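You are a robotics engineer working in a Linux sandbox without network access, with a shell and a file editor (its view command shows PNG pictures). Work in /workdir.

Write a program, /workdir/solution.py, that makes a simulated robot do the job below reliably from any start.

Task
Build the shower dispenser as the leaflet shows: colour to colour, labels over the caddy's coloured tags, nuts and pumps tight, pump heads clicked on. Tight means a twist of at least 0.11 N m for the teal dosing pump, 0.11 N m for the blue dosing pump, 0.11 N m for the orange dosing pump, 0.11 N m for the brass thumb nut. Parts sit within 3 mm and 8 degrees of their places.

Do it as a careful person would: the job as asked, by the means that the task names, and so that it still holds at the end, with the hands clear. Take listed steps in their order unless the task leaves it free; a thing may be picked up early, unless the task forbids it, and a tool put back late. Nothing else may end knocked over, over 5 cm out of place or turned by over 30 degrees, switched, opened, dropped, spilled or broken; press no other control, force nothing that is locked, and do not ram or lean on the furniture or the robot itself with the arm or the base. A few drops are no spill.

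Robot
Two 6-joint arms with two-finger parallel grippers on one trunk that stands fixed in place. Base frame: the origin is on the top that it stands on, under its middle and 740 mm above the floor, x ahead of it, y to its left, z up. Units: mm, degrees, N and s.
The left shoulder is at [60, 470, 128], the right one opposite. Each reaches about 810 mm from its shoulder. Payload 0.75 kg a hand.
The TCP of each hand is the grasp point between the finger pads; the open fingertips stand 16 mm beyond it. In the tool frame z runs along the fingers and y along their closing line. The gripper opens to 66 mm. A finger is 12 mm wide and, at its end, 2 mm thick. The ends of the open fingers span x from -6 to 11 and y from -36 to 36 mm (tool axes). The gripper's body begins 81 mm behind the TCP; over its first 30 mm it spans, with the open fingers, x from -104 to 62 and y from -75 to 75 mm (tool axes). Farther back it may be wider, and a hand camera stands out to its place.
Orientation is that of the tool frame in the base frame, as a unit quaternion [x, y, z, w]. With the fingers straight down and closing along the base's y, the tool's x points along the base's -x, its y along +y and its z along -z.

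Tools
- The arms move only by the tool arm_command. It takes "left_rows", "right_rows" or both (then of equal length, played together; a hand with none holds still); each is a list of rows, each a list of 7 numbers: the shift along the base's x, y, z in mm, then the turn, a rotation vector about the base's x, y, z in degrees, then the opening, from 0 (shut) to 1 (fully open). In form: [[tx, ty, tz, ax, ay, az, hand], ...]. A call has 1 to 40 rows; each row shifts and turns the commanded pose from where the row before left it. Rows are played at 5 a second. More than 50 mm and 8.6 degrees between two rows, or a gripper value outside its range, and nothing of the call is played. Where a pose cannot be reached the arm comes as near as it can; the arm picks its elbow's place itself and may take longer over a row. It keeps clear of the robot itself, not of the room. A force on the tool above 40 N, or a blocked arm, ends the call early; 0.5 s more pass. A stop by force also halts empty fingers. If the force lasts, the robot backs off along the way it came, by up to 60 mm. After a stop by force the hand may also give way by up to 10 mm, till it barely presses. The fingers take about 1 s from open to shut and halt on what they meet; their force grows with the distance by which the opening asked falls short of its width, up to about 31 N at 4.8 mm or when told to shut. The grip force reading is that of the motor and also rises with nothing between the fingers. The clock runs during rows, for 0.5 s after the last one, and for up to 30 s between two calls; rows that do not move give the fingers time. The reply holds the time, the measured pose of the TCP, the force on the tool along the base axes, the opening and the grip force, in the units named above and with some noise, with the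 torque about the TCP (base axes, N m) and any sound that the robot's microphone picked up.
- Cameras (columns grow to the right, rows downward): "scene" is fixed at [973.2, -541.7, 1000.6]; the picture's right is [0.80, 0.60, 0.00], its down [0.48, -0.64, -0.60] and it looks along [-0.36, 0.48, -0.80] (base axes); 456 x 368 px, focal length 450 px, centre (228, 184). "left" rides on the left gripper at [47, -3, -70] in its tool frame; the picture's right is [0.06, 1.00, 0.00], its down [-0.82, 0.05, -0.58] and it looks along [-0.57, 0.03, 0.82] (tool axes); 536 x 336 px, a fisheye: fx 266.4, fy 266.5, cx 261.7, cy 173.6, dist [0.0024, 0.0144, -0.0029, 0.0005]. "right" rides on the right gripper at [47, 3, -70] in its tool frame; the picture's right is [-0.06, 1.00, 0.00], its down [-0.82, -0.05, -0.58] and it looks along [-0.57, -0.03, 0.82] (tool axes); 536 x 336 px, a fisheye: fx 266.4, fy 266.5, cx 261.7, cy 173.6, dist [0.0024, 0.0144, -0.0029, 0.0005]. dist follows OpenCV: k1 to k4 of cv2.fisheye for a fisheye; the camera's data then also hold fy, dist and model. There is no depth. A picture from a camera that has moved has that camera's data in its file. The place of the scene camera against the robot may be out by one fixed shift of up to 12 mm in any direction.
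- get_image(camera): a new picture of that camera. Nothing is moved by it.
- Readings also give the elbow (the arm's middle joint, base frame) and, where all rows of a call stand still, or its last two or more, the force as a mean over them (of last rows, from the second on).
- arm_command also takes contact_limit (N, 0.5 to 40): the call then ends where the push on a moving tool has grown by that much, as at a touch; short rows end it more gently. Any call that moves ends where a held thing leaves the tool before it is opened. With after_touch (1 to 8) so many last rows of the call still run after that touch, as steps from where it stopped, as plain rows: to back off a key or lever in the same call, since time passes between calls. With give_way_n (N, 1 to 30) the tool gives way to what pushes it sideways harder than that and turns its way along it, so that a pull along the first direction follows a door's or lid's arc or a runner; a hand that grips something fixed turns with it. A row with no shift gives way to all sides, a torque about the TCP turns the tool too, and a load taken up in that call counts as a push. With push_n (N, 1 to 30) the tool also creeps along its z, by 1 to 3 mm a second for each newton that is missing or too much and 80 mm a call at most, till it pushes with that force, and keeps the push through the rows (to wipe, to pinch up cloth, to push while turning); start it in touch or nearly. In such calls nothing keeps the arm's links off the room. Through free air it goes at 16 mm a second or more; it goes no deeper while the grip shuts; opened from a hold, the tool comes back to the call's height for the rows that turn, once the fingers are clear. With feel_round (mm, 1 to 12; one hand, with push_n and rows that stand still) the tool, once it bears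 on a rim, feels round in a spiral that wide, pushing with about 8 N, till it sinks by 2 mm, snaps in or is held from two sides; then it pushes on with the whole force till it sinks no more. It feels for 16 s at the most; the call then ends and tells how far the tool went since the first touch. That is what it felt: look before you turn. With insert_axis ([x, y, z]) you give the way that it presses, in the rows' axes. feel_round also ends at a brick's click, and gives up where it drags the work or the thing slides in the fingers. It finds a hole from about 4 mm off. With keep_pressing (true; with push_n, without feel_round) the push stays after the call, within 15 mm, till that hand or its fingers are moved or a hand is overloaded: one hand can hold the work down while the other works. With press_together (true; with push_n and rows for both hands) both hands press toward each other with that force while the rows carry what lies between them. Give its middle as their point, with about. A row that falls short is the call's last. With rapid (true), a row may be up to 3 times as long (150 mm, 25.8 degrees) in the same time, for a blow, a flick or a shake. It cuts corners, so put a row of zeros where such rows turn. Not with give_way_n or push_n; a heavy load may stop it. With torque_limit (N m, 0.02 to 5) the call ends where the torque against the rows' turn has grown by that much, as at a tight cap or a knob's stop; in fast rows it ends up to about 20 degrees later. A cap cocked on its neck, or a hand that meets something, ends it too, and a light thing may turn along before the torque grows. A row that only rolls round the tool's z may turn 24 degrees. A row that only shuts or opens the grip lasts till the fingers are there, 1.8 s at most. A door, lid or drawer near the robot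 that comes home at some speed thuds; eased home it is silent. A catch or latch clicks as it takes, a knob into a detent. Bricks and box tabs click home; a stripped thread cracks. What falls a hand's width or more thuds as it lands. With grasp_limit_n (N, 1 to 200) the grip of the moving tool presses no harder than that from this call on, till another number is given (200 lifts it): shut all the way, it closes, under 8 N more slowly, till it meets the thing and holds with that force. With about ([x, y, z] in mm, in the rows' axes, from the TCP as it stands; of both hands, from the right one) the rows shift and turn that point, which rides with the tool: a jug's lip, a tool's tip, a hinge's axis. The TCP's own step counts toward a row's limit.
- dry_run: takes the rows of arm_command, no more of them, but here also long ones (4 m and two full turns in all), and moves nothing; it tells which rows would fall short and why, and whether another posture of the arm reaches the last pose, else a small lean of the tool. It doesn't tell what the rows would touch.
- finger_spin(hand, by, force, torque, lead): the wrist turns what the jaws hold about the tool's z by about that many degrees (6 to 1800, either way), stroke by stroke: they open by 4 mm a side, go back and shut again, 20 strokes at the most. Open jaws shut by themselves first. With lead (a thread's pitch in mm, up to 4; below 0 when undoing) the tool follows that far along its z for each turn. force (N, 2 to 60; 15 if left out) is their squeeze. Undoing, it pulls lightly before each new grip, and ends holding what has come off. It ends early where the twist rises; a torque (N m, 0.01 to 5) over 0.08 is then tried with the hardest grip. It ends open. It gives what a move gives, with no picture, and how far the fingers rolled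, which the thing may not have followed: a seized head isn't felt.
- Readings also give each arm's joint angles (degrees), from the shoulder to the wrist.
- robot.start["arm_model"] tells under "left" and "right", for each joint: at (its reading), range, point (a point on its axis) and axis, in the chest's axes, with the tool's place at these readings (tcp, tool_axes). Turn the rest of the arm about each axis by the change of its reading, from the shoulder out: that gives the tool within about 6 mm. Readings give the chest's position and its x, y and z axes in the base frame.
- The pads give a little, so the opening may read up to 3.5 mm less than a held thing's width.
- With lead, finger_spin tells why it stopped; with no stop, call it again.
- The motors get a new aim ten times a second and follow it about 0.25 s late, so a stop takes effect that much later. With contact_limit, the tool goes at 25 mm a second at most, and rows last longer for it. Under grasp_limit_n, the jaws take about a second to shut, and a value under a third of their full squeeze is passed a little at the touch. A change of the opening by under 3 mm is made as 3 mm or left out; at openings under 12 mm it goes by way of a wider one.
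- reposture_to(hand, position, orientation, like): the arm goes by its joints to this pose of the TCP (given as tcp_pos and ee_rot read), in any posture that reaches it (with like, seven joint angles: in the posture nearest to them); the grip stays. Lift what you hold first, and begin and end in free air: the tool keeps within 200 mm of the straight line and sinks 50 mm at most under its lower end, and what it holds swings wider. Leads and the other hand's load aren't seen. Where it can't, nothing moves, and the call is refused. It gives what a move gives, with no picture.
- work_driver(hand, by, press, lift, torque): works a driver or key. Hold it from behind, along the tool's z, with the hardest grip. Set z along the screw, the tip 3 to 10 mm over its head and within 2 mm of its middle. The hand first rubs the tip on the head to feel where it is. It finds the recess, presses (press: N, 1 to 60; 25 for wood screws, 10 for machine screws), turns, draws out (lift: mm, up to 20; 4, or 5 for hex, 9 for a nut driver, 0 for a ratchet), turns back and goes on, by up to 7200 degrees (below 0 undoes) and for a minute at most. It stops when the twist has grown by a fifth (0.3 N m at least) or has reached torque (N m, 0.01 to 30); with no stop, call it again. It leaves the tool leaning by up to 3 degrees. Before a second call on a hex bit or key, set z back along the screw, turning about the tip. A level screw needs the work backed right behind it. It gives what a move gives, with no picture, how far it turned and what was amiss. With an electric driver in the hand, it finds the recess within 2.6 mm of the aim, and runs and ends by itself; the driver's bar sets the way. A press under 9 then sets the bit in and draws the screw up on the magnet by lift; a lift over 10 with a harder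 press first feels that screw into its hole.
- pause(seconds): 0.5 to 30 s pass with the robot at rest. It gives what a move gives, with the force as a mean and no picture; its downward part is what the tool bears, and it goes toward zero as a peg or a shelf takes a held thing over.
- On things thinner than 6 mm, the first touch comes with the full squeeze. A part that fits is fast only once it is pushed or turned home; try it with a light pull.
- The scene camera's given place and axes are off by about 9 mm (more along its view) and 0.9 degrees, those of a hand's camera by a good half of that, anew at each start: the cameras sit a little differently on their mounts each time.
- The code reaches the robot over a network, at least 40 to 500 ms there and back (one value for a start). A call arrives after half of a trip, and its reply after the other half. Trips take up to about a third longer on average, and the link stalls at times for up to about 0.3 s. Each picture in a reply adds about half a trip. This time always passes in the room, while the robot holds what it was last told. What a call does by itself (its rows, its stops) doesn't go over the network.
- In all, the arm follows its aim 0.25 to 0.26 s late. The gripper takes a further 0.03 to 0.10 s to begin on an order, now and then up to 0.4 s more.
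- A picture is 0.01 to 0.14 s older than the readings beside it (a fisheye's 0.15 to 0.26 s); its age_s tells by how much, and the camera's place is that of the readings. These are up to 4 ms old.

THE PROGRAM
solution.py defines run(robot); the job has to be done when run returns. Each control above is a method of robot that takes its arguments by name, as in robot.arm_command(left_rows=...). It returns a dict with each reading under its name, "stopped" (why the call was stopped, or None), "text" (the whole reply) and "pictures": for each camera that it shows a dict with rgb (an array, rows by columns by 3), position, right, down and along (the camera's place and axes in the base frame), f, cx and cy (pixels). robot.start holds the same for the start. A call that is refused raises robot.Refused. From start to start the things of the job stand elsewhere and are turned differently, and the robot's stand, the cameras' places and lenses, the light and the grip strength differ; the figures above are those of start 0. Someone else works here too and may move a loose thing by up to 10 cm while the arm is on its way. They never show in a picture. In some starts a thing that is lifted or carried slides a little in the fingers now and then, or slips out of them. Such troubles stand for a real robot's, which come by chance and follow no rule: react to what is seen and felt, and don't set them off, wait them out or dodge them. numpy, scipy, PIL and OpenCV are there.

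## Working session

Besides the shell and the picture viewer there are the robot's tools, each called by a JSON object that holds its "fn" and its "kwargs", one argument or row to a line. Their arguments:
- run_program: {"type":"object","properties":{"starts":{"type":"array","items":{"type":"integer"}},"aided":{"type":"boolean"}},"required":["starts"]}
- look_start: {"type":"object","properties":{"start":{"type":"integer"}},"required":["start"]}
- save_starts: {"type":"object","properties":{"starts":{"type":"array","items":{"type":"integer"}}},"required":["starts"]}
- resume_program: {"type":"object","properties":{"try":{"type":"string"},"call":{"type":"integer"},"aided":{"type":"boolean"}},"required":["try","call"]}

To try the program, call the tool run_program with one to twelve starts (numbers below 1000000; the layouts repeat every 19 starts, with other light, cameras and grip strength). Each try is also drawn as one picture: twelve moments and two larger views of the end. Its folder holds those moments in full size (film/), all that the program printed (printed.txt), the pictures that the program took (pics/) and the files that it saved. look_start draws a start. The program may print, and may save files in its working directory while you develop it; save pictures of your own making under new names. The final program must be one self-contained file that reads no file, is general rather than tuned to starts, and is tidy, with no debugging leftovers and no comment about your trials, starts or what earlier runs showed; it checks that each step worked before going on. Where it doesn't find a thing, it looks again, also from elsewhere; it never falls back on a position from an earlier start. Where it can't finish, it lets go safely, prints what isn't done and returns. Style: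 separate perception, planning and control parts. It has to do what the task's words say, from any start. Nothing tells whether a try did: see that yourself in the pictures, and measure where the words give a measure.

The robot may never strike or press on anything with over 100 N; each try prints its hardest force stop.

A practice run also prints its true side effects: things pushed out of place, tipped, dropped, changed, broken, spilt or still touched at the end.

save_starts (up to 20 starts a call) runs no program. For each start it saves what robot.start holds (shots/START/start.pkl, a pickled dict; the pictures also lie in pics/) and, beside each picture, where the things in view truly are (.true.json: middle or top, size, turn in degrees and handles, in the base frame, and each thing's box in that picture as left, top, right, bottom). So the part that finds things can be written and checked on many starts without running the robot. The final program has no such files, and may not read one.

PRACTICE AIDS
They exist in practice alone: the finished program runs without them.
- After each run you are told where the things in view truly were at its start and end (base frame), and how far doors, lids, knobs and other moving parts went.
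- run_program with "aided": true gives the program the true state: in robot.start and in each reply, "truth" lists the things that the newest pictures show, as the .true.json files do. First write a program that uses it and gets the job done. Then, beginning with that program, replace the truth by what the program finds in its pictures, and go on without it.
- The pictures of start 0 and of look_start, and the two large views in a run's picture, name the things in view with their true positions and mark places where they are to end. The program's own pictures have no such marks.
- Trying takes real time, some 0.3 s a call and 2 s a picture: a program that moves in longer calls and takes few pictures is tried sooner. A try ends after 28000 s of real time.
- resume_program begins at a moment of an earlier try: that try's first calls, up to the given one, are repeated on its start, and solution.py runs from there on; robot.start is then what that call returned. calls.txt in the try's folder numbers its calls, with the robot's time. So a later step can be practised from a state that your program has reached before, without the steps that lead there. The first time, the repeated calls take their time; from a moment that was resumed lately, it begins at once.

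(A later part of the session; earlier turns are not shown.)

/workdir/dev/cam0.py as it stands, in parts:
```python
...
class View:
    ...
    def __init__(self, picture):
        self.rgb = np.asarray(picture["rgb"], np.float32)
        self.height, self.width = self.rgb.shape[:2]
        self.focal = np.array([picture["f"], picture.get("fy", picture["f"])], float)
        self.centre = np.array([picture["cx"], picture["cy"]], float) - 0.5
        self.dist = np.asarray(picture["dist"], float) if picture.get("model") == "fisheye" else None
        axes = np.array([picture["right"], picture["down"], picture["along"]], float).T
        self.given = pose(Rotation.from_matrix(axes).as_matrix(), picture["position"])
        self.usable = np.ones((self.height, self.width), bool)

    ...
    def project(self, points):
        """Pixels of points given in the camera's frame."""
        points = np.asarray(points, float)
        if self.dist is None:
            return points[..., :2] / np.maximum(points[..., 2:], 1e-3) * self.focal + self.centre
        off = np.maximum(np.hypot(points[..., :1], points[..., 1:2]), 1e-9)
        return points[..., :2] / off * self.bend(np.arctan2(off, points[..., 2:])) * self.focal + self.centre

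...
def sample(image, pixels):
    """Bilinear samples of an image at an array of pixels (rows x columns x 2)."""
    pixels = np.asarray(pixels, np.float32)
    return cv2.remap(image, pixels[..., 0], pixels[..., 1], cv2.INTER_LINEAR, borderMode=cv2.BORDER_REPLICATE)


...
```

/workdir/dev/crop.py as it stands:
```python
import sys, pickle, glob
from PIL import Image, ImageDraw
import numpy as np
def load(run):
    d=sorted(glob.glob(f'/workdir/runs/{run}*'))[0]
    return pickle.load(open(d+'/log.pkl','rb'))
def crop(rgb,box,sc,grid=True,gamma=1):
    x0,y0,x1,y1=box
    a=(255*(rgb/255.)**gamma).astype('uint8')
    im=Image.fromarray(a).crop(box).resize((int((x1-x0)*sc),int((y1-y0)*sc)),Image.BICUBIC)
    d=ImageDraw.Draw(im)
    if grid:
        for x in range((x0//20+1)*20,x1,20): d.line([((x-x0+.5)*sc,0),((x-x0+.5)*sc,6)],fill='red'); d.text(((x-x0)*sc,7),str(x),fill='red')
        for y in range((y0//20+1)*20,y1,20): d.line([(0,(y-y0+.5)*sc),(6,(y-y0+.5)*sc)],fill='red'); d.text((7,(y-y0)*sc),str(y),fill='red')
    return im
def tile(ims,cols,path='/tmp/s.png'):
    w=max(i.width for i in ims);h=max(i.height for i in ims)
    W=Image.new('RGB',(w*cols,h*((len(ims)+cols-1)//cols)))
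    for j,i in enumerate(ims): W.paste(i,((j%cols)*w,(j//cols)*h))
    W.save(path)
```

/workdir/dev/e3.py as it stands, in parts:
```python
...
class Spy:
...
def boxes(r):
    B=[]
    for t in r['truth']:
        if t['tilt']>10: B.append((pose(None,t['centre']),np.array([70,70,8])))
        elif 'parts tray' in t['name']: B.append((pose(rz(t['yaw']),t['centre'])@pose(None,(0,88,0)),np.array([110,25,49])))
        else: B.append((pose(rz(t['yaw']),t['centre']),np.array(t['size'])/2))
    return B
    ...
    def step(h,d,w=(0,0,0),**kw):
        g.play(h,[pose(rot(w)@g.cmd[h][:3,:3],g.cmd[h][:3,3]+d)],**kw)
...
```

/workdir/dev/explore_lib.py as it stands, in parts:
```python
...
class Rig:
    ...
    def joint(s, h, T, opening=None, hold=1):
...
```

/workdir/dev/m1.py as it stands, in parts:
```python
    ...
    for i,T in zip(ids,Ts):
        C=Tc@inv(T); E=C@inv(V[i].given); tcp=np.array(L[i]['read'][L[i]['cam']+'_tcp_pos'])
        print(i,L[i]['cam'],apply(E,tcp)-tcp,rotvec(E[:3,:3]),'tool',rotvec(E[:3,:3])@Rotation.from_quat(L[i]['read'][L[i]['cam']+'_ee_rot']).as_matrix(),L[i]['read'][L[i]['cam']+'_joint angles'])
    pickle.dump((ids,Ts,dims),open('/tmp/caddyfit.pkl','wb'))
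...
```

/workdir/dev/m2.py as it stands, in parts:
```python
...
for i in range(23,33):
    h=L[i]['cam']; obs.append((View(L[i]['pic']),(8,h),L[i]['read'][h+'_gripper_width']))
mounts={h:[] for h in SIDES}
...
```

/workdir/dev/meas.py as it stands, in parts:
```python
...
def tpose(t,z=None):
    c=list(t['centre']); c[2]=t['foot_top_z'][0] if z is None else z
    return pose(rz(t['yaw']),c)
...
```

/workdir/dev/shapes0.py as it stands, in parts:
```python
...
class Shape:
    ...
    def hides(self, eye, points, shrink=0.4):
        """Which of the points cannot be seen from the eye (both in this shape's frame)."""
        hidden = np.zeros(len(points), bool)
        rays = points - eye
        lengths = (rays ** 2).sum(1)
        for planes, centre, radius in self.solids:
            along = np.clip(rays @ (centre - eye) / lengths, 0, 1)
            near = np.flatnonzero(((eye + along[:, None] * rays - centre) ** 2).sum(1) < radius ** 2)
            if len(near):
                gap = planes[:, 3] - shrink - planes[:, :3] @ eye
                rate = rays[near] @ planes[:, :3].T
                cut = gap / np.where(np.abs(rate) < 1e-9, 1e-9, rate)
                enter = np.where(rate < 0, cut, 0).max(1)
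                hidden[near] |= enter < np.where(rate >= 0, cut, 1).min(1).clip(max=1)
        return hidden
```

View /tmp/s.png

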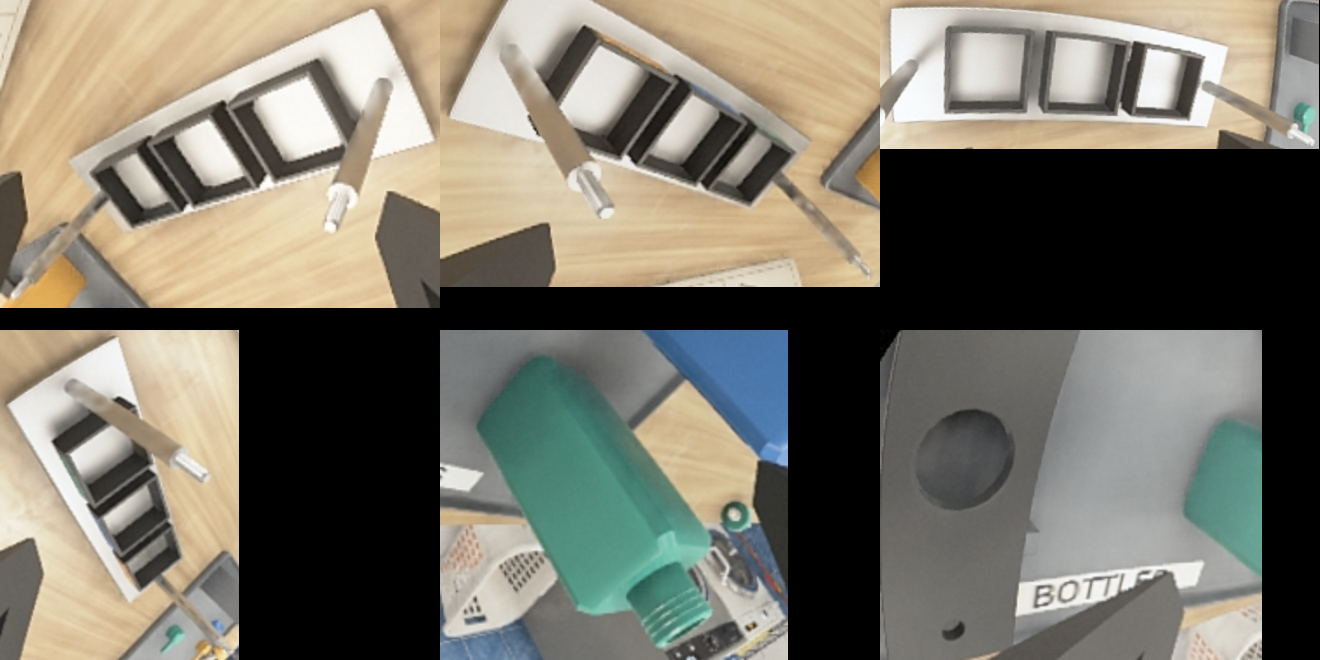

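```bash
cd /workdir/dev; mkdir -p old; cp *.py old/; cat > geo.py <<'E'
import itertools
import math

import cv2
import numpy as np
from scipy.optimize import least_squares
from scipy.spatial.transform import Rotation


# ======================================================================================
# Geometry (mm, degrees; a pose is a 4 x 4 matrix)
# ======================================================================================

X, Y, Z = np.eye(3)


def length(v):
    return float(np.linalg.norm(v))


def unit(v):
    return np.asarray(v, float) / max(length(v), 1e-12)


def wrap(angle, period=360.0):
    return (angle + period / 2) % period - period / 2


def azimuth(v):
    return math.degrees(math.atan2(v[1], v[0]))


def angle_between(a, b):
    return math.degrees(math.atan2(length(np.cross(a, b)), float(np.dot(a, b))))


def rot(vector):
    return cv2.Rodrigues(np.radians(np.asarray(vector, float)))[0]


def rotvec(R):
    return np.degrees(Rotation.from_matrix(R).as_rotvec())


def rx(a):
    c, s = math.cos(math.radians(a)), math.sin(math.radians(a))
    return np.array([[1, 0, 0], [0, c, -s], [0, s, c]])


def ry(a):
    c, s = math.cos(math.radians(a)), math.sin(math.radians(a))
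    return np.array([[c, 0, s], [0, 1, 0], [-s, 0, c]])


def rz(a):
    c, s = math.cos(math.radians(a)), math.sin(math.radians(a))
    return np.array([[c, -s, 0], [s, c, 0], [0, 0, 1]])


def pose(R=None, p=(0, 0, 0)):
    T = np.eye(4)
    if R is not None:
        T[:3, :3] = R
    T[:3, 3] = p
    return T


def inv(T):
    return pose(T[:3, :3].T, -T[:3, :3].T @ T[:3, 3])


def apply(T, points):
    return np.asarray(points, float) @ T[:3, :3].T + T[:3, 3]


def shifted(T, step):
    return pose(T[:3, :3], T[:3, 3] + step)


def twist(x):
    """The pose that shifts by x[:3] and turns by x[3:]."""
    return pose(rot(x[3:]), x[:3])


def untwist(T):
    return np.r_[T[:3, 3], rotvec(T[:3, :3])]


def step_between(A, B):
    """Shift and turn, along the base axes, that lead from pose A to pose B."""
    return np.r_[B[:3, 3] - A[:3, 3], rotvec(B[:3, :3] @ A[:3, :3].T)]


def stepped(T, step):
    return pose(rot(step[3:]) @ T[:3, :3], T[:3, 3] + step[:3])


def grid(reach, step):
    """Symmetric values from -reach to reach, no more than step apart."""
    n = int(math.ceil(reach / step))
    return np.linspace(-reach, reach, 2 * n + 1)
E
cat > kin.py <<'E'
from geo import *
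# ======================================================================================
# Kinematics
# ======================================================================================

SIDES = ("left", "right")
SIGN = {"left": -1.0, "right": 1.0}
SHOULDER = {"left": np.array([60.0, 470.0, 128.0]), "right": np.array([60.0, -470.0, 128.0])}
UPPER_ARM = np.array([59.5, 0.0, 300.0])
FOREARM, HAND = 300.0, 199.8
JOINT_LOW = np.array([-175.0, -104.0, 2.0, -175.0, -105.0, -175.0])
JOINT_HIGH = np.array([175.0, 70.0, 178.0, 175.0, 126.0, 175.0])
FULL_OPENING = 66.0


def chain(side, q):
    """Tool pose, joint axes and a point on each axis, for six joint angles."""
    s, shoulder = SIGN[side], SHOULDER[side]
    turret = rz(s * q[0])
    elbow = shoulder + turret @ ry(q[1]) @ UPPER_ARM
    forearm = turret @ ry(q[1] + q[2])
    wrist = elbow + FOREARM * forearm[:, 2]
    fork = forearm @ rz(s * q[3])
    R = fork @ ry(q[4]) @ rz(s * q[5])
    axes = np.array([s * Z, turret[:, 1], turret[:, 1], s * forearm[:, 2], fork[:, 1], s * R[:, 2]])
    return pose(R, wrist + HAND * R[:, 2]), axes, np.array([shoulder, shoulder, elbow, wrist, wrist, wrist])


def fk(side, q):
    return chain(side, q)[0]


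def jacobian(side, q):
    """Shift of the TCP (mm) and turn of the tool (degrees) for each degree of each joint."""
    T, axes, points = chain(side, q)
    return np.vstack([np.radians(np.cross(axes, T[:3, 3] - points)).T, axes.T])


def weight_torques(side, q):
    """Torque (N m) that the arm's own weight puts on each joint."""
    T, axes, points = chain(side, q)
    masses = [(points[1:3].mean(0), 0.8, 2), (points[2:4].mean(0), 0.75, 3), (apply(T, (-10, 0, -120)), 0.9, 6)]
    torques = np.zeros(6)
    for centre, mass, joints in masses:
        lever = (centre - points[:joints]) / 1000
        torques[:joints] += 9.81 * mass * (lever[:, 0] * axes[:joints, 1] - lever[:, 1] * axes[:joints, 0])
    return torques


def postures(side, T, margin):
    """The elbow-up postures, wrist flipped or not, that reach a tool pose."""
    s = SIGN[side]
    w = T[:3, 3] - HAND * T[:3, 2] - SHOULDER[side]
    upper, crank = length(UPPER_ARM), math.degrees(math.atan2(UPPER_ARM[0], UPPER_ARM[2]))
    c = (w @ w - upper ** 2 - FOREARM ** 2) / (2 * upper * FOREARM)
    if abs(c) > 1:
        return []
    bend = math.acos(c)
    lean = math.atan2(math.hypot(w[0], w[1]), w[2]) - math.atan2(FOREARM * math.sin(bend), upper + FOREARM * c)
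    heading, shoulder, elbow = azimuth(w), math.degrees(lean) - crank, math.degrees(bend) + crank
    M = (rz(heading) @ ry(shoulder + elbow)).T @ T[:3, :3]
    fork, pitch, roll = azimuth(M[:, 2]), angle_between(M[:, 2], Z), azimuth((-M[2, 0], M[2, 1]))
    both = [np.array([s * heading, shoulder, elbow, s * a, b, s * c])
            for a, b, c in ((fork, pitch, roll), (wrap(fork + 180), -pitch, wrap(roll + 180)))]
    return [q for q in both if np.all(q > JOINT_LOW + margin) and np.all(q < JOINT_HIGH - margin)]


def ik(side, T, near, margin=3.0):
    return min(postures(side, T, margin), key=lambda q: np.abs(q - near).sum(), default=None)


def joints_near(side, T, q):
    """Joint angles that give the pose T, found from angles close to them."""
    q = np.array(q, float)
    scale = np.array([1, 1, 1, 4, 4, 4.0])
    for _ in range(4):
        J = jacobian(side, q) * scale[:, None]
        q += np.linalg.solve(J.T @ J + 0.003 * np.eye(6), J.T @ (step_between(fk(side, q), T) * scale))
    return q
E
cat > shapes.py <<'E'
from geo import *
# ======================================================================================
# Shapes of the things
# ======================================================================================


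def circle(radius, centre=(0, 0), sides=32):
    a = np.arange(sides) * 2 * np.pi / sides
    return np.c_[np.cos(a), np.sin(a)] * radius + centre


def rectangle(width, depth, corner=0.0, centre=(0, 0)):
    half = np.array([width, depth]) / 2 - corner
    arc = np.linspace(0, np.pi / 2, 5) if corner else [0.0]
    return np.array([half * sign + corner * np.array([math.cos(a + k * np.pi / 2), math.sin(a + k * np.pi / 2)])
                     for k, sign in enumerate([(1, 1), (-1, 1), (-1, -1), (1, -1)]) for a in arc]) + centre


class Shape:
    """A rigid thing: sample points on its edges, convex solids that hide what lies behind them, and rounded
    boxes (centre, half sizes, corner radius) to keep clear of."""

    def __init__(self, spacing):
        self.spacing = spacing
        self.solids, self.boxes, self.samples, self.paints = [], [], [], []

    def edge(self, a, b, first, second, paint, drawn=False):
        """An edge between two faces. It shows where it is an outline, or, if drawn, wherever the first face does."""
        a, b = np.asarray(a, float), np.asarray(b, float)
        count = max(1, int(round(length(b - a) / self.spacing)))
        for s in (np.arange(count) + 0.5) / count:
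            self.samples.append(np.r_[a + s * (b - a), unit(b - a), first, second, drawn])
            self.paints.append(paint)

    def ring(self, corners, face, paint, hole=False):
        """A closed edge drawn on a face, anticlockwise seen from outside; the paint is inside it, or round a hole."""
        for a, b in zip(corners, np.roll(corners, -1, 0)):
            self.edge(a, b, face, unit(np.cross(b - a, face)) * (-1 if hole else 1), paint, True)

    def loft(self, sections, paint, foot=True, top=True, corner=0.0):
        """A convex solid through (outline, height) sections. Without foot or top, that rim is left out."""
        rings = [np.c_[outline, np.full(len(outline), z)] for outline, z in sections]
        n = len(rings[0])
        bands = [[unit(np.cross(lo[(i + 1) % n] - lo[i], hi[i] - lo[i])) for i in range(n)]
                 for lo, hi in zip(rings, rings[1:])]
        planes = [np.r_[-Z, -rings[0][0, 2]], np.r_[Z, rings[-1][0, 2]]]
        for band, lo in zip(bands, rings):
            planes += [np.r_[band[i], band[i] @ lo[i]] for i in range(0, n, 2 if n > 20 else 1)]
        low, high = np.vstack(rings).min(0), np.vstack(rings).max(0)
        self.solids.append((np.array(planes), (low + high) / 2, length(high - low) / 2))
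        self.boxes.append(np.r_[(low + high) / 2, (high - low) / 2, corner])
        faces = [[-Z] * n] + bands + [[Z] * n]
        for k, i in itertools.product(range(len(rings)), range(n if paint else 0)):
            if (foot or k > 0) and (top or k < len(rings) - 1):
                self.edge(rings[k][i], rings[k][(i + 1) % n], faces[k][i], faces[k + 1][i], paint)
            if k:
                self.edge(rings[k - 1][i], rings[k][i], faces[k][i - 1], faces[k][i], paint)

    def prism(self, outline, z0, z1, paint, **options):
        self.loft([(outline, z0), (outline, z1)], paint, **options)

    def lathe(self, profile, paint, centre=(0, 0), **options):
        widest = max(r for r, _ in profile)
        sides = 32 if widest > 6 else 16
        self.loft([(circle(r, centre, sides), z) for r, z in profile], paint, corner=widest, **options)

    def done(self):
        samples = np.array(self.samples).reshape(-1, 13)
        self.points, self.tangents, self.first, self.second = (samples[:, k:k + 3] for k in (0, 3, 6, 9))
        self.drawn, self.paints, self.boxes = samples[:, 12] > 0, np.array(self.paints), np.array(self.boxes)
        self.middle = (self.points.min(0) + self.points.max(0)) / 2
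        self.radius = np.linalg.norm(self.points - self.middle, axis=1).max()
        return self

    def hides(self, eye, points, shrink=0.4):
        """Which of the points cannot be seen from the eye (both in this shape's frame)."""
        hidden = np.zeros(len(points), bool)
        rays = points - eye
        squares = (rays ** 2).sum(1)
        for planes, centre, radius in self.solids:
            along = np.clip(rays @ (centre - eye) / squares, 0, 1)
            near = np.flatnonzero(((eye + along[:, None] * rays - centre) ** 2).sum(1) < radius ** 2)
            if len(near):
                rate = rays[near] @ planes[:, :3].T
                cut = (planes[:, 3] - shrink - planes[:, :3] @ eye) / np.where(np.abs(rate) < 1e-9, 1e-9, rate)
                hidden[near] |= np.where(rate < 0, cut, 0).max(1) < np.where(rate >= 0, cut, 1).min(1).clip(max=1)
        return hidden


def at_height(outline, z):
    return np.c_[outline, np.full(len(outline), z)]
E
cat > camera.py <<'E'
from shapes import *
# ======================================================================================
# Perception: pictures, and fitting shapes to their edges
# ======================================================================================

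HUES = {"teal": unit((-0.93, -0.21)), "blue": unit((-0.6, 0.47)), "orange": unit((0.25, -1.0)), "brass": unit((0.25, -1.0))}


def paintness(paint, rgb):
    """A measure, nearly free of exposure, that is higher on this paint than on what usually surrounds it."""
    red, green, blue = np.moveaxis(np.log(rgb + 12), -1, 0)
    if paint in HUES:
        (u, v), a, b = HUES[paint], red - green, blue - green
        return np.maximum(a * u + b * v - np.abs(a * v - b * u), 0)
    if paint == "white":
        return np.minimum(np.minimum(red, green), blue)
    if paint == "dark":
        return -np.maximum(np.maximum(red, green), blue)
    return 1.5 * (blue - red)


def sample(image, pixels):
    """Bilinear samples of an image at an array of pixels (rows x columns x 2)."""
    pixels = np.asarray(pixels, np.float32)
    return cv2.remap(image, pixels[..., 0], pixels[..., 1], cv2.INTER_LINEAR, borderMode=cv2.BORDER_REPLICATE)


class View:
    """One picture, its lens, and the place of its camera."""

    def __init__(self, picture):
        self.rgb = np.asarray(picture["rgb"], np.float32)
        self.height, self.width = self.rgb.shape[:2]
        self.focal = np.array([picture["f"], picture.get("fy", picture["f"])], float)
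        self.centre = np.array([picture["cx"], picture["cy"]], float) - 0.5
        self.dist = np.asarray(picture["dist"], float) if picture.get("model") == "fisheye" else None
        axes = np.array([picture["right"], picture["down"], picture["along"]], float).T
        self.given = self.camera = pose(Rotation.from_matrix(axes).as_matrix(), picture["position"])
        self.doubt = (0.4, 0.15)
        self.usable = np.ones((self.height, self.width), bool)
        self.cache = {}

    def bend(self, angle):
        k, a = self.dist.tolist(), angle ** 2
        return angle * (1 + a * (k[0] + a * (k[1] + a * (k[2] + a * k[3]))))

    def project(self, points):
        """Pixels of points given in the camera's frame."""
        flat, depth = points[..., :2], points[..., 2:]
        if self.dist is None:
            scaled = flat / np.maximum(depth, 1e-3)
        else:
            off = np.sqrt(flat[..., :1] ** 2 + flat[..., 1:] ** 2 + 1e-12)
            scaled = flat * (self.bend(np.arctan2(off, depth)) / off)
        return scaled * self.focal.astype(points.dtype) + self.centre.astype(points.dtype)

    def pixels_of(self, points):
        return self.project(apply(inv(self.camera), points))

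    def sees(self, pixels):
        u, v = np.round(pixels[..., 0]).astype(int), np.round(pixels[..., 1]).astype(int)
        inside = (u >= 2) & (v >= 2) & (u < self.width - 2) & (v < self.height - 2)
        return inside & self.usable[v.clip(0, self.height - 1), u.clip(0, self.width - 1)]

    def painted(self, paint, blur):
        if (paint, blur) not in self.cache:
            plain = paintness(paint, cv2.GaussianBlur(self.rgb, (0, 0), 0.7))
            self.cache[paint, blur] = cv2.GaussianBlur(plain.astype(np.float32), (0, 0), blur)
        return self.cache[paint, blur]

    def slopes(self, paint, blur):
        """Per pixel, the direction in which the paint fades (shorter where faint), and whether the pixel counts."""
        if (paint, blur, "slopes") not in self.cache:
            level = self.painted(paint, blur)
            slope = np.dstack([cv2.Sobel(level, cv2.CV_32F, 1, 0), cv2.Sobel(level, cv2.CV_32F, 0, 1)]) / -8
            slope /= np.sqrt((slope ** 2).sum(2, keepdims=True) + (0.05 / blur) ** 2)
            counts = np.pad(self.usable[2:-2, 2:-2], 2)[..., None].astype(np.float32)
            self.cache[paint, blur, "slopes"] = np.dstack([slope * counts, counts])
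        return self.cache[paint, blur, "slopes"]


def visible_edges(view, shape, T, others=(), in_picture=True):
    """Index, pixel and outward pixel normal of the edge samples that show with the shape at T (camera frame).
    The others are (shape, pose) pairs, also in the camera's frame, that may stand in the way."""
    eye = inv(T)[:3, 3]
    to_eye = eye - shape.points
    first, second = (shape.first * to_eye).sum(1) > 0, (shape.second * to_eye).sum(1) > 0
    index = np.flatnonzero(np.where(shape.drawn, first, first != second))
    if in_picture:
        index = index[view.sees(view.project(apply(T, shape.points[index])))]
    index = index[~shape.hides(eye, shape.points[index])]
    for other, place in others:
        back = inv(place)
        index = index[~other.hides(back[:3, 3], apply(back @ T, shape.points[index]))]
    points = shape.points[index]
    pixels = view.project(apply(T, points))
    along = view.project(apply(T, points + 0.1 * shape.tangents[index])) - pixels
    normals = np.c_[along[:, 1], -along[:, 0]] / np.maximum(np.linalg.norm(along, axis=1, keepdims=True), 1e-9)
    out = shape.second[index] + shape.first[index] * ~shape.drawn[index, None]
    outward = view.project(apply(T, points + 0.1 * out)) - pixels
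    return index, pixels, normals * np.where((outward * normals).sum(1) < 0, -1, 1)[:, None]


def match_shifts(view, shape, T, shifts, step, others=(), most=90):
    """For the shape at T moved by each shift (camera frame): the summed agreement of its outline with the picture,
    and the number of samples that count."""
    index, _, normals = visible_edges(view, shape, T, others, in_picture=False)
    chosen = np.flatnonzero(shape.paints[index] != "metal")
    share = min(1.0, most / max(len(chosen), 1))
    chosen = chosen[np.linspace(0, len(chosen) - 1, round(share * len(chosen))).astype(int)]
    wanted = 0.5 * step * view.focal[0] / length(apply(T, shape.middle))
    blur = min((1.0, 1.5, 2.2, 3.3, 5.0, 7.5), key=lambda b: abs(math.log(b / wanted)))
    total, count = np.zeros(len(shifts)), np.zeros(len(shifts))
    for paint in set(shape.paints[index[chosen]]):
        part = chosen[shape.paints[index[chosen]] == paint]
        points = apply(T, shape.points[index[part]]).astype(np.float32) + shifts.astype(np.float32)[:, None]
        found = sample(view.slopes(paint, blur), view.project(points))
        agreement = found[..., 0] * normals[part, 0] + found[..., 1] * normals[part, 1]
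        total += (agreement * np.abs(agreement)).sum(1)
        count += found[..., 2].sum(1)
    return total / max(len(chosen), 1), count / max(len(chosen), 1)


def edge_offsets(view, pixels, normals, paints, spread):
    """How far along each normal the picture shows the edge (pixels), and how far that is to be believed (0 to 1)."""
    steps = grid(math.ceil(2.5 * spread + 3), 0.5)
    line = pixels[:, None] + steps[:, None] * normals[:, None]
    sideways = normals[:, None, ::-1] * (1, -1)
    colour = sum(sample(view.rgb, line + k * sideways) for k in (-1, 0, 1)) / 3
    light = (colour / 255) ** 2
    rise = np.linalg.norm(light[:, 4:-2] - light[:, 2:-4], axis=2)
    clear = np.linalg.norm(np.log((colour[:, 6:] + 25) / (colour[:, :-6] + 25)), axis=2)
    for paint in set(paints) - {"metal"}:
        level = paintness(paint, colour[paints == paint])
        clear[paints == paint] = np.minimum(clear[paints == paint], 2 * (level[:, :-6] - level[:, 6:]))
    before, here, after = rise[:, :-2], rise[:, 1:-1], rise[:, 2:]
    peak = (here > before) & (here >= after)
    places = steps[4:-4] + 0.25 * np.clip((before - after) / np.minimum(before - 2 * here + after, -1e-9), -2, 2)
    odds = peak * np.clip((clear[:, 1:-1] - 0.04) / 0.25, 0, 1.5) * np.exp(-0.5 * (places / spread) ** 2)
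    odds *= np.sqrt(here / np.maximum(cv2.dilate(here, np.ones((1, 9))), 1e-9))
    rows, best = np.arange(len(odds)), odds.argmax(1)
    return places[rows, best], odds[rows, best] / (odds.sum(1) + 0.1)


class Sighting:
    """What one picture tells of a shape's pose in the camera's frame: a quadratic in a twist of the pose T."""

    def __init__(self, view, T, information, pull, quality, count):
        self.view, self.T, self.information, self.pull = view, T, information, pull
        self.quality, self.count = quality, count

    def equations(self, shift, turn):
        """Rows A and values b with A @ twist = b at unit noise, where the camera's place is doubtful by so much."""
        eye = inv(self.T)[:3, 3]
        swing = np.vstack([np.radians(np.cross(eye, np.eye(3))).T, np.eye(3)]) * turn
        doubt = np.diag([shift ** 2] * 3 + [0] * 3) + swing @ swing.T
        soften = np.linalg.inv(np.eye(6) + self.information @ doubt)
        values, vectors = np.linalg.eigh(soften @ self.information)
        root = np.sqrt(np.maximum(values, 1e-9))
        return root[:, None] * vectors.T, vectors.T @ soften @ self.pull / root


def sight(view, shape, guess, sigma, spread=4.0, others=(), start=None):
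    """Fits a shape to the edges of one picture. The pose (camera frame) is believed to lie within sigma, a twist in
    the shape's own frame, of the guess; the search begins at start, up to spread pixels off."""
    T = guess if start is None else start
    prior = np.diag(np.r_[1 / np.square(sigma), 1 / 0.3 ** 2])
    swell = 0.0
    for width in np.r_[np.geomspace(spread, 0.9, 3 + int(3 * math.log(spread))), 0.8, 0.8]:
        index, pixels, normals = visible_edges(view, shape, T, others)
        if len(index) < 8:
            return None
        offsets, belief = edge_offsets(view, pixels + swell * normals, normals, shape.paints[index], width)
        points = shape.points[index]
        moved = [view.project(apply(T @ twist(0.01 * e), points)) for e in np.eye(6)]
        A = np.array([((m - pixels) * normals).sum(1) / 0.01 for m in moved] + [np.ones(len(index))]).T
        weights = belief / (0.4 * width) ** 2 / max(1.0, belief.sum() / 30)
        H, g = A.T @ (A * weights[:, None]), A.T @ (weights * offsets)
        x = np.linalg.solve(H + prior, g - prior @ np.r_[untwist(inv(guess) @ T), swell])
        last, last_swell, T, swell = T, swell, T @ twist(x[:6]), swell + x[6]
    share = H[:6, 6] / (H[6, 6] + prior[6, 6])
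    quality = np.mean(np.minimum(belief / 0.7, 1) * (np.abs(offsets - A @ x) < 0.9))
    seen = Sighting(view, last, H[:6, :6] - np.outer(share, H[6, :6]),
                    g[:6] - share * (g[6] - prior[6, 6] * last_swell), quality, len(index))
    seen.fitted = T
    return seen
E
cat > things0.py <<'E'
from camera import *
from kin import *
def caddy(pitch=67,outer=56.5,wall=3,h=24,px=118,pr=5.5,ph=109,sr=2.5,W=80,L=266,sy=0,top=128):
    s=Shape(5); s.prism(rectangle(L,W),0,4,'grey',foot=False)
    for k in (-1,0,1):
        m=(outer-wall)/2
        for w,d,cx,cy in [(outer,wall,0,m),(outer,wall,0,-m),(wall,outer,m,0),(wall,outer,-m,0)]:
            s.prism(rectangle(w,d,0,(cx+k*pitch,cy+sy)),4,h,None)
        for size,sg in ((outer,1),(outer-2*wall,-1)):
            o=rectangle(size,size,0,(k*pitch,sy))
            for a,b in zip(o,np.roll(o,-1,0)):
                n=unit(np.cross(np.r_[b-a,0],Z))*sg
                s.edge(np.r_[a,h],np.r_[b,h],Z,n,'dark'); s.edge(np.r_[a,4],np.r_[b,4],n,-Z,'dark')
    for k in (-1,1):
        s.lathe([(pr,4),(pr,ph)],'metal',(k*px,0),foot=False); s.lathe([(sr,ph),(sr,top)],'metal',(k*px,0),foot=False)
    return s.done()
def bottle(paint='teal',W=48,c=6,sh=100,top=104,ch=4,nr=12,H=122,bore=9,fc=1.5):
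    s=Shape(4)
    s.loft([(rectangle(W-2*fc,W-2*fc,c-fc),0),(rectangle(W,W,c),fc),(rectangle(W,W,c),sh),(rectangle(W-2*ch,W-2*ch,c),top)],paint,corner=c)
    s.lathe([(nr,top),(nr,H)],paint,foot=False)
    s.ring(at_height(circle(bore),H),Z,'dark')
    return s.done()
def pump(paint='teal',R=16,h=20,ch=1,r1=7,z1=30,r2=4,z2=39,rb=6.5,zb=-18,zc=-22,rt=2.4,zt=-86):
    s=Shape(3)
    s.lathe([(R,0),(R,h-ch),(R-ch,h)],paint)
    s.lathe([(r1,h),(r1,z1)],'white',foot=False); s.lathe([(r2,z1),(r2,z2)],'white',foot=False)
    s.lathe([(rt,zc),(rb,zb),(rb,0)],'white',foot=False,top=False); s.lathe([(rt,zt),(rt,zc)],'white',top=False)
    return s.done()
def head(paint='teal',R=11.5,H=18,ch=1.5,nw=8,nl=32.5,z0=11,z1=17,R0=11.5,zs=6):
    s=Shape(2.5)
    s.lathe([(R0,0),(R,zs),(R,H-ch),(R-ch,H)],paint)
    s.prism(rectangle(nw,nl-9,0,(0,-(nl+9)/2)),z0,z1,paint)
    return s.done()
def nut(R=13,H=16,ch=1.5,fc=1):
    s=Shape(2.5); s.lathe([(R-fc,0),(R,fc),(R,H-ch),(R-ch,H)],'brass'); return s.done()
def bar(L=262,W=44,pitch=67,hr=14.5,px=118,sr=3.5):
    s=Shape(5); s.prism(rectangle(L,W),0,6,'dark')
    for x,r in ((-pitch,hr),(0,hr),(pitch,hr),(-px,sr),(px,sr)):
        s.ring(at_height(circle(r,(x,0),24 if r>6 else 12),6),Z,'dark',hole=True)
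    return s.done()
def fingers(w,a=8.4,b=1.62,c=16.1,d=-.13,e=-1.5,f=-20.2,g=5.09,h=16.5,i=19.9):
    s=Shape(3); s.boxes=[np.zeros(7)]
    for sg in (1,-1):
        P=np.array([(a,b,c),(h,i,-25),(a,d,c),(e,d,c),(f,g,-35)]); P[:,1]=(P[:,1]+w/2)*sg
        s.edge(P[0]+.04*(P[1]-P[0]),P[1]-.04*(P[1]-P[0]),-Z,sg*Y,'dark',True); s.edge(P[2]*.85+P[3]*.15,P[2]*.15+P[3]*.85,-Z,-sg*Y,'dark',True); s.edge(P[3]+.04*(P[4]-P[3]),P[4],-Z,-sg*Y,'dark',True)
    return s.done()
NOM={'left':np.array([[0.0605,-0.8164,-0.5743,47.43],[0.9982,0.0493,0.0351,-3.0],[-0.0003,-0.5753,0.8179,-69.36],[0,0,0,1]]),'right':np.array([[-0.059,-0.8167,-0.574,46.66],[0.9983,-0.0484,-0.0337,1.91],[-0.0003,-0.575,0.8181,-70.24],[0,0,0,1]])}
for h in NOM: NOM[h][:3,:3]=Rotation.from_matrix(NOM[h][:3,:3]).as_matrix()
E
cat > devlib.py <<'E'
from things0 import *
from crop import load, crop, tile
from PIL import Image, ImageDraw
import pickle, time
np.set_printoptions(precision=2,suppress=True,linewidth=200)
def read_q(r, side):
    a = r[side + '_joint angles']; return np.array(a[:2] + a[3:], float)
def read_T(r, side):
    return pose(Rotation.from_quat(r[side + '_ee_rot']).as_matrix(), r[side + '_tcp_pos'])
def overlay(view,items,box=None,sc=3,gamma=.8):
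    box=box or (0,0,view.width,view.height)
    im=crop(view.rgb,box,sc,False,gamma); d=ImageDraw.Draw(im)
    for k,(sh,T) in enumerate(items):
        idx,pix,nor=visible_edges(view,sh,T,[o for j,o in enumerate(items) if j!=k])
        if not len(idx): continue
        off,bel=edge_offsets(view,pix,nor,sh.paints[idx],.8)
        for p,o in zip((pix-box[:2]+.5)*sc,bel): d.ellipse([p[0]-1,p[1]-1,p[0]+.5,p[1]+.5],fill='magenta' if o>.4 else 'red')
    return im
def around(view,sh,T,m=10):
    p=view.project(apply(T,sh.points)); lo=np.clip(p.min(0)-m,0,[view.width-20,view.height-20]); hi=np.maximum(np.minimum(p.max(0)+m,[view.width,view.height]),lo+20)
    return (int(lo[0]),int(lo[1]),int(hi[0]),int(hi[1]))
def zoom(v,sh,T,w=330,h=260,extra=()):
    b=around(v,sh,T); return overlay(v,[(sh,T),*extra],b,min(w/(b[2]-b[0]),h/(b[3]-b[1]),6))
def finger_mask(views):
    g=np.array([cv2.GaussianBlur(v.rgb.max(2),(0,0),1) for v in views])
    m=(np.percentile(g,80,axis=0)<135).astype('uint8')
    m=cv2.morphologyEx(m,cv2.MORPH_OPEN,np.ones((5,5)))
    return cv2.dilate(m,np.ones((9,9)))==0
def tpose(t,z=None):
    c=list(t['centre']); c[2]=t['foot_top_z'][0] if z is None else z
    return pose(rz(t['yaw']),c)
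def find(l,name): return [t for t in l['truth'] if t['name']==name]
E
cat > t1.py <<'E'
from devlib import *
L=load('005'); V={i:View(L[i]['pic']) for i in range(1,65)}
M={'left':finger_mask([V[i] for i in range(1,23)]),'right':finger_mask([V[i] for i in range(33,65)])}
for i in V: V[i].usable=M[L[i]['cam']]
Tc=tpose(find(L[0],'dispenser caddy')[0]); sh=caddy(); ids=list(range(1,15))+list(range(33,47))
S={};t0=time.time()
for i in ids:
    v=V[i]; B=inv(v.camera); g=grid(30,5); sf=np.array([(a,b,0) for a in g for b in g]); best=(-9,)
    for yaw in grid(9,3):
        T=B@Tc@pose(rz(yaw)); tot,cnt=match_shifts(v,sh,T,sf@B[:3,:3].T,5); sc=tot/(cnt+.2); k=sc.argmax()
        if sc[k]>best[0]: best=(sc[k],shifted(T,B[:3,:3]@sf[k]))
    s=sight(v,sh,best[1],[8,8,8,3,3,3],6); S[i]=s; print(i,round(best[0],2),round(s.quality,2),s.count,end='; ')
print(time.time()-t0)
pickle.dump({i:S[i].fitted for i in ids},open('/tmp/c2.pkl','wb'))
o=sorted(ids,key=lambda i:S[i].quality)
tile([zoom(V[i],sh,S[i].fitted,440,300) for i in o[:5]+o[-1:]],3)
E
python3 t1.py
```

```text
1 0.57 0.92 479; 2 0.56 0.8 408; 3 0.5 0.82 453; 4 0.54 0.93 481; 5 0.62 0.86 463; 6 0.58 0.82 487; 7 0.51 0.73 402; 8 0.52 0.75 394; 9 0.51 0.78 403; 10 0.51 0.74 477; 11 0.53 0.78 435; 12 0.55 0.84 446; 13 0.52 0.87 484; 14 0.52 0.74 442; 33 0.5 0.79 374; 34 0.58 0.84 380; 35 0.59 0.85 460; 36 0.55 0.87 428; 37 0.54 0.75 426; 38 0.54 0.78 393; 39 0.61 0.92 403; 40 0.51 0.85 450; 41 0.61 0.74 442; 42 0.58 0.82 407; 43 0.53 0.64 377; 44 0.53 0.72 459; 45 0.5 0.8 384; 46 0.57 0.79 426; 2.40812611579895
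```

View /tmp/s.png

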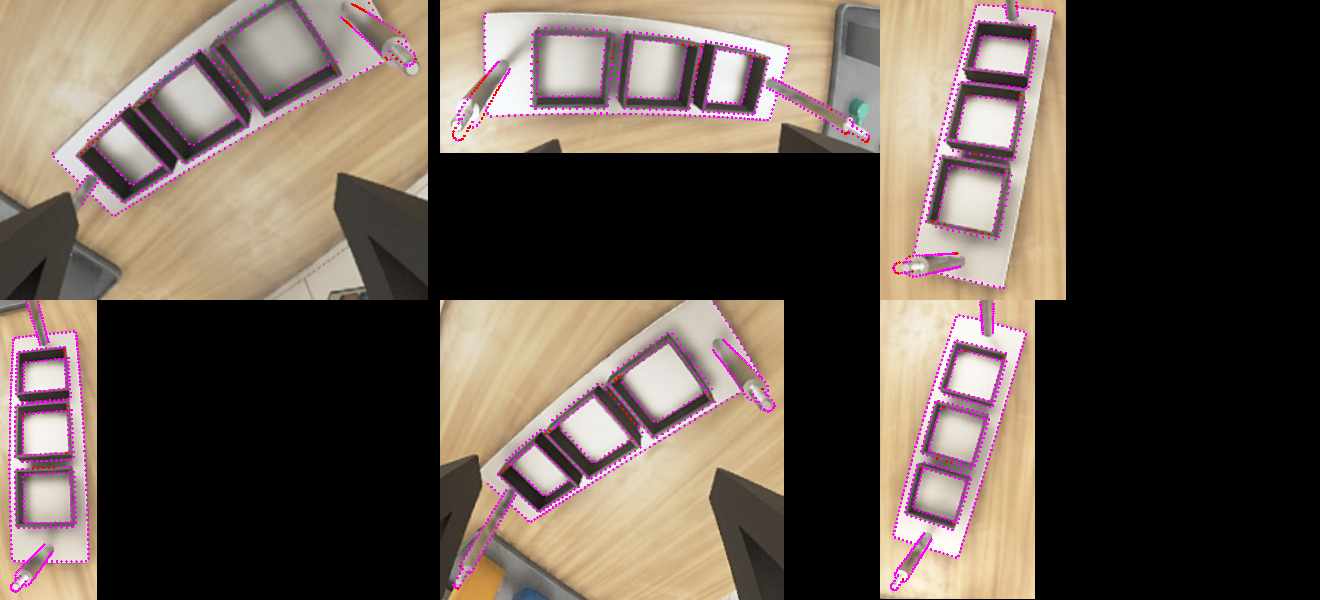

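```bash
cd /workdir/dev; cat > calib.py <<'E'
from camera import *
from kin import *
# ======================================================================================
# Perception: where hands and cameras truly are
# ======================================================================================

FLEX = np.array([0.0, 0.05, 0.55, 0.7, 0.3, 0.5])


class ArmModel:
    """Turns joint readings into true poses. Its errors are the joints' offsets (degrees), their flex under weight
    (degrees per N m) and a twist of the camera on its mount."""

    SIGMA = np.array([1.5, 1.5, 2, 3, 3, 5] + [0.01, 0.1, 0.4, 0.5, 0.5, 0.5] + [4, 4, 7, 0.4, 0.4, 0.4])

    def __init__(self, side, mount):
        self.side, self.given_mount = side, mount
        self.errors = np.zeros(18)

    def bias(self, weight, errors=None):
        errors = self.errors if errors is None else errors
        return errors[:6] + (FLEX + errors[6:12]) * weight

    def true_joints(self, read):
        return read + self.bias(weight_torques(self.side, read))

    def read_joints(self, true):
        return true - self.bias(weight_torques(self.side, true - self.bias(weight_torques(self.side, true))))

    def mount(self, errors=None):
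        return self.given_mount @ twist((self.errors if errors is None else errors)[12:])

    def camera(self, view, errors=None):
        return fk(self.side, view.joints + self.bias(view.weight, errors)) @ self.mount(errors)


class SceneModel:
    """The fixed camera; its errors are a twist of its given place."""

    SIGMA = np.array([10, 10, 15, 0.8, 0.8, 0.8])

    def __init__(self):
        self.errors = np.zeros(6)

    def camera(self, view, errors=None):
        return view.given @ twist(self.errors if errors is None else errors)


def misfit(sighting, equations, T):
    A, b = equations
    return A @ untwist(inv(sighting.T) @ T) - b


def calibrate(models, groups, on_hand):
    """Sets the models' errors so that all sightings agree. A group is (guess, sigma, sightings) of one thing that
    stood still; on_hand are sightings of the fingers. Returns the things' poses."""
    ends = np.cumsum([len(m.errors) for m in models] + [6] * len(groups))
    sigma = np.concatenate([m.SIGMA for m in models] + [s for _, s, _ in groups])
    equations = {id(s): s.equations(0.25, 0.08) for s in on_hand + [s for _, _, seen in groups for s in seen]}

    def residuals(x):
        parts = np.split(x, ends[:-1])
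        errors = {id(m): e for m, e in zip(models, parts)}
        rows = [misfit(s, equations[id(s)], inv(s.view.model.mount(errors[id(s.view.model)]))) for s in on_hand]
        for (guess, _, seen), e in zip(groups, parts[len(models):]):
            place = guess @ twist(e)
            rows += [misfit(s, equations[id(s)], inv(s.view.model.camera(s.view, errors[id(s.view.model)])) @ place)
                     for s in seen]
        return np.array(rows)

    x = np.concatenate([m.errors for m in models] + [np.zeros(6 * len(groups))])
    for tolerance in (1000, 100, 30, 10, 5, 4, 4):
        r = residuals(x)
        weights = 1 / np.sqrt(1 + (r ** 2).sum(1, keepdims=True) / tolerance ** 2)
        J = np.array([((residuals(x + 1e-3 * e) - r) * weights).ravel() / 1e-3 for e in np.eye(len(x))]).T
        x -= np.linalg.solve(J.T @ J + np.diag(1 / sigma ** 2), J.T @ (r * weights).ravel() + x / sigma ** 2)
    parts = np.split(x, ends[:-1])
    for model, errors in zip(models, parts):
        model.errors = errors
    calibrate.last = residuals(x)
    return [guess @ twist(e) for (guess, _, _), e in zip(groups, parts[len(models):])]


def fuse(guess, sigma, sightings):
    """The pose of a thing, believed to lie within sigma of the guess, from sightings by cameras of known place."""
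    T, prior = guess, np.diag(1 / np.square(sigma))
    equations = [s.equations(*s.view.doubt) for s in sightings]
    for tolerance in (100, 10, 4, 4):
        H, g = prior.copy(), prior @ untwist(inv(guess) @ T)
        for s, (A, b) in zip(sightings, equations):
            r = misfit(s, (A, b), inv(s.view.camera) @ T)
            weight = 1 / (1 + r @ r / tolerance ** 2)
            H, g = H + weight * A.T @ A, g + weight * A.T @ r
        T = T @ twist(-np.linalg.solve(H, g))
    return T
E
cat >> devlib.py <<'E'
from calib import *
def mkview(l,models):
    v=View(l['pic']); h=l['cam']
    if h in SIDES:
        v.model=models[h]; v.joints=joints_near(h,v.given@inv(NOM[h]),read_q(l['read'],h)); v.weight=weight_torques(h,v.joints); v.camera=v.model.camera(v); v.opening=l['read'][h+'_gripper_width']
    return v
def bundle(make,dims,obs,free,sigma,sched=(1.5,1,.8,.8),prior=.3):
    """obs: (view, guess pose in camera frame[, extra args]); per-view pose within sigma"""
    dims=dict(dims); Ts=[o[1] for o in obs]; sw=np.zeros(len(obs)); P=np.diag(np.r_[1/np.square(sigma),1/.15**2])
    for sp in sched:
        n=len(free); H=np.eye(n)*prior; b=np.zeros(n); back=[]; R=[]; memo={}
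        for k,(o,T) in enumerate(zip(obs,Ts)):
            v=o[0]; a=tuple(o[2:])
            if a not in memo:
                sh=make(*a,**dims); memo[a]=sh,[(make(*a,**{**dims,f:dims[f]+1e-5}).points-sh.points)/1e-5 for f in free]
            sh,D=memo[a]
            idx,pix,nor=visible_edges(v,sh,T)
            if len(idx)<5: back.append(None); continue
            off,w=edge_offsets(v,pix+sw[k]*nor,nor,sh.paints[idx],sp); p=sh.points[idx]; R.append(off[w>.5]); w=np.sqrt(w)/(.4*sp)/np.sqrt(max(1,w.sum()/60))
            jac=lambda q:((v.project(apply(T,q))-pix)*nor).sum(1)/1e-2*w
            A=np.array([jac(apply(twist(e*1e-2),p)) for e in np.eye(6)]+[w]).T; B=np.array([jac(p+1e-2*d[idx]) for d in D]).T; r=off*w
            Ai=np.linalg.inv(A.T@A+P); g0=A.T@r-P@np.r_[untwist(inv(o[1])@T),sw[k]]; H+=B.T@B-B.T@A@Ai@A.T@B; b+=B.T@r-B.T@A@Ai@g0; back.append((Ai,A,B,g0))
        x=np.linalg.solve(H,b)
        for f,d in zip(free,x): dims[f]+=d
        for k,z in enumerate(back):
            if z: Ai,A,B,g0=z; y=Ai@(g0-A.T@B@x); Ts[k]=Ts[k]@twist(y[:6]); sw[k]+=y[6]
    e=dict(zip(free,np.sqrt(np.diag(np.linalg.inv(H)))))
    print(' '.join(f'{k}={dims[k]:.2f}±{e[k]:.2f}' for k in free),'| rms',np.concatenate(R).std().round(2),'swell',sw.mean().round(2))
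    return dims,Ts
import inspect
def defaults(f): return {k:p.default for k,p in inspect.signature(f).parameters.items() if isinstance(p.default,(int,float))}
E
cat > t2.py <<'E'
from devlib import *
L=load('005'); models={h:ArmModel(h,NOM[h]) for h in SIDES}; V={i:mkview(L[i],models) for i in range(1,65)}
M={'left':finger_mask([V[i] for i in range(1,23)]),'right':finger_mask([V[i] for i in range(33,65)])}
for i in V: V[i].usable=M[L[i]['cam']]
Tc=tpose(find(L[0],'dispenser caddy')[0]); T0=pickle.load(open('/tmp/c2.pkl','rb')); ids=list(T0); dims=defaults(caddy); sh=caddy()
S=[sight(V[i],sh,T0[i],[8,8,8,3,3,3],2) for i in ids]
for it in range(3):
    W,=calibrate(list(models.values()),[(Tc,np.array([2,2,.01,.01,.01,1]),S)],[])
    for v in V.values(): v.camera=v.model.camera(v)
    print(np.linalg.norm(calibrate.last,axis=1).round(1),untwist(inv(Tc)@W))
    dims,Ts=bundle(caddy,dims,[(V[i],inv(V[i].camera)@W) for i in ids],[k for k in dims],[.6,.6,.6,.2,.2,.2],(2.5,1.5,1,.8,.8)); sh=caddy(**dims)
    S=[sight(V[i],sh,T,[3,3,3,1,1,1],1.5) for i,T in zip(ids,Ts)]; print(np.array([s.quality for s in S]))
for m in models.values(): print(m.errors)
E=np.array([untwist(inv(W)@s.view.camera@s.fitted) for s in S]); print(E.std(0))
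pickle.dump(({h:m.errors for h,m in models.items()},W,dims),open('/tmp/cal8.pkl','wb'))
E
time python3 t2.py
```

```text
[ 1.6  8.2  4.8  1.4  4.3  3.2  7.6 12.3  9.5  2.4  1.3  2.2  3.7  2.9  9.   2.7  4.6  2.3  5.2 11.   5.8  4.5  3.4  7.2 11.   4.7  4.6  6.3] [-1.37  4.73 -0.    0.   -0.   -0.5 ]
pitch=67.12±0.04 outer=55.91±0.07 wall=3.33±0.06 h=23.80±0.10 px=119.49±0.07 pr=5.61±0.03 ph=107.25±0.13 sr=2.29±0.04 W=79.18±0.09 L=267.72±0.16 sy=-0.22±0.02 top=124.85±0.11 | rms 0.45 swell -0.1
[0.96 0.86 0.95 0.97 0.89 0.92 0.87 0.81 0.85 0.91 0.93 0.92 0.93 0.88 0.88 0.95 0.92 0.91 0.87 0.84 0.94 0.95 0.94 0.86 0.88 0.91 0.91 0.88]
[1.4 1.9 4.2 1.6 1.7 2.1 4.4 3.2 1.2 2.9 2.  1.7 2.9 2.1 2.5 1.1 4.2 2.  1.3 3.6 2.3 1.9 1.6 1.5 2.9 1.5 4.7 2.5] [-1.4   0.54  0.    0.   -0.   -0.32]
pitch=67.13±0.04 outer=55.88±0.07 wall=3.30±0.06 h=23.58±0.09 px=119.64±0.07 pr=5.59±0.03 ph=106.84±0.13 sr=2.16±0.04 W=79.01±0.09 L=267.56±0.16 sy=-0.22±0.02 top=124.59±0.11 | rms 0.44 swell -0.07
[0.96 0.85 0.95 0.97 0.9  0.93 0.87 0.81 0.86 0.91 0.92 0.92 0.93 0.88 0.88 0.95 0.92 0.91 0.88 0.83 0.94 0.95 0.94 0.86 0.89 0.91 0.91 0.89]
[1.5 1.7 4.1 1.8 1.9 2.4 4.7 2.8 1.4 3.1 2.3 1.9 3.1 2.4 2.7 1.1 5.  2.1 1.7 3.6 2.1 1.7 1.7 1.2 2.6 1.4 4.7 2. ] [-1.16  0.13  0.    0.   -0.   -0.33]
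pitch=67.13±0.04 outer=55.88±0.07 wall=3.30±0.06 h=23.55±0.09 px=119.64±0.07 pr=5.59±0.03 ph=106.78±0.13 sr=2.12±0.04 W=78.98±0.09 L=267.51±0.16 sy=-0.22±0.02 top=124.59±0.11 | rms 0.43 swell -0.07
[0.96 0.86 0.95 0.97 0.89 0.92 0.87 0.82 0.86 0.91 0.92 0.92 0.93 0.89 0.88 0.95 0.92 0.91 0.88 0.82 0.94 0.95 0.94 0.86 0.89 0.91 0.91 0.88]
[-0.2   0.39 -3.44  0.41  0.5   5.24  0.   -0.02  0.22 -0.53 -0.31  0.1   0.12 -3.03  5.59  0.08  0.25  0.13]
[-1.42  0.75 -1.65  2.04  2.36  3.65  0.   -0.06 -0.33 -0.32 -0.48  0.14 -1.51 -3.87  4.62  0.1   0.17  0.16]
[0.68 0.58 0.43 0.15 0.19 0.12]
real	0m12.673s
user	0m12.598s
sys	0m0.240s
```

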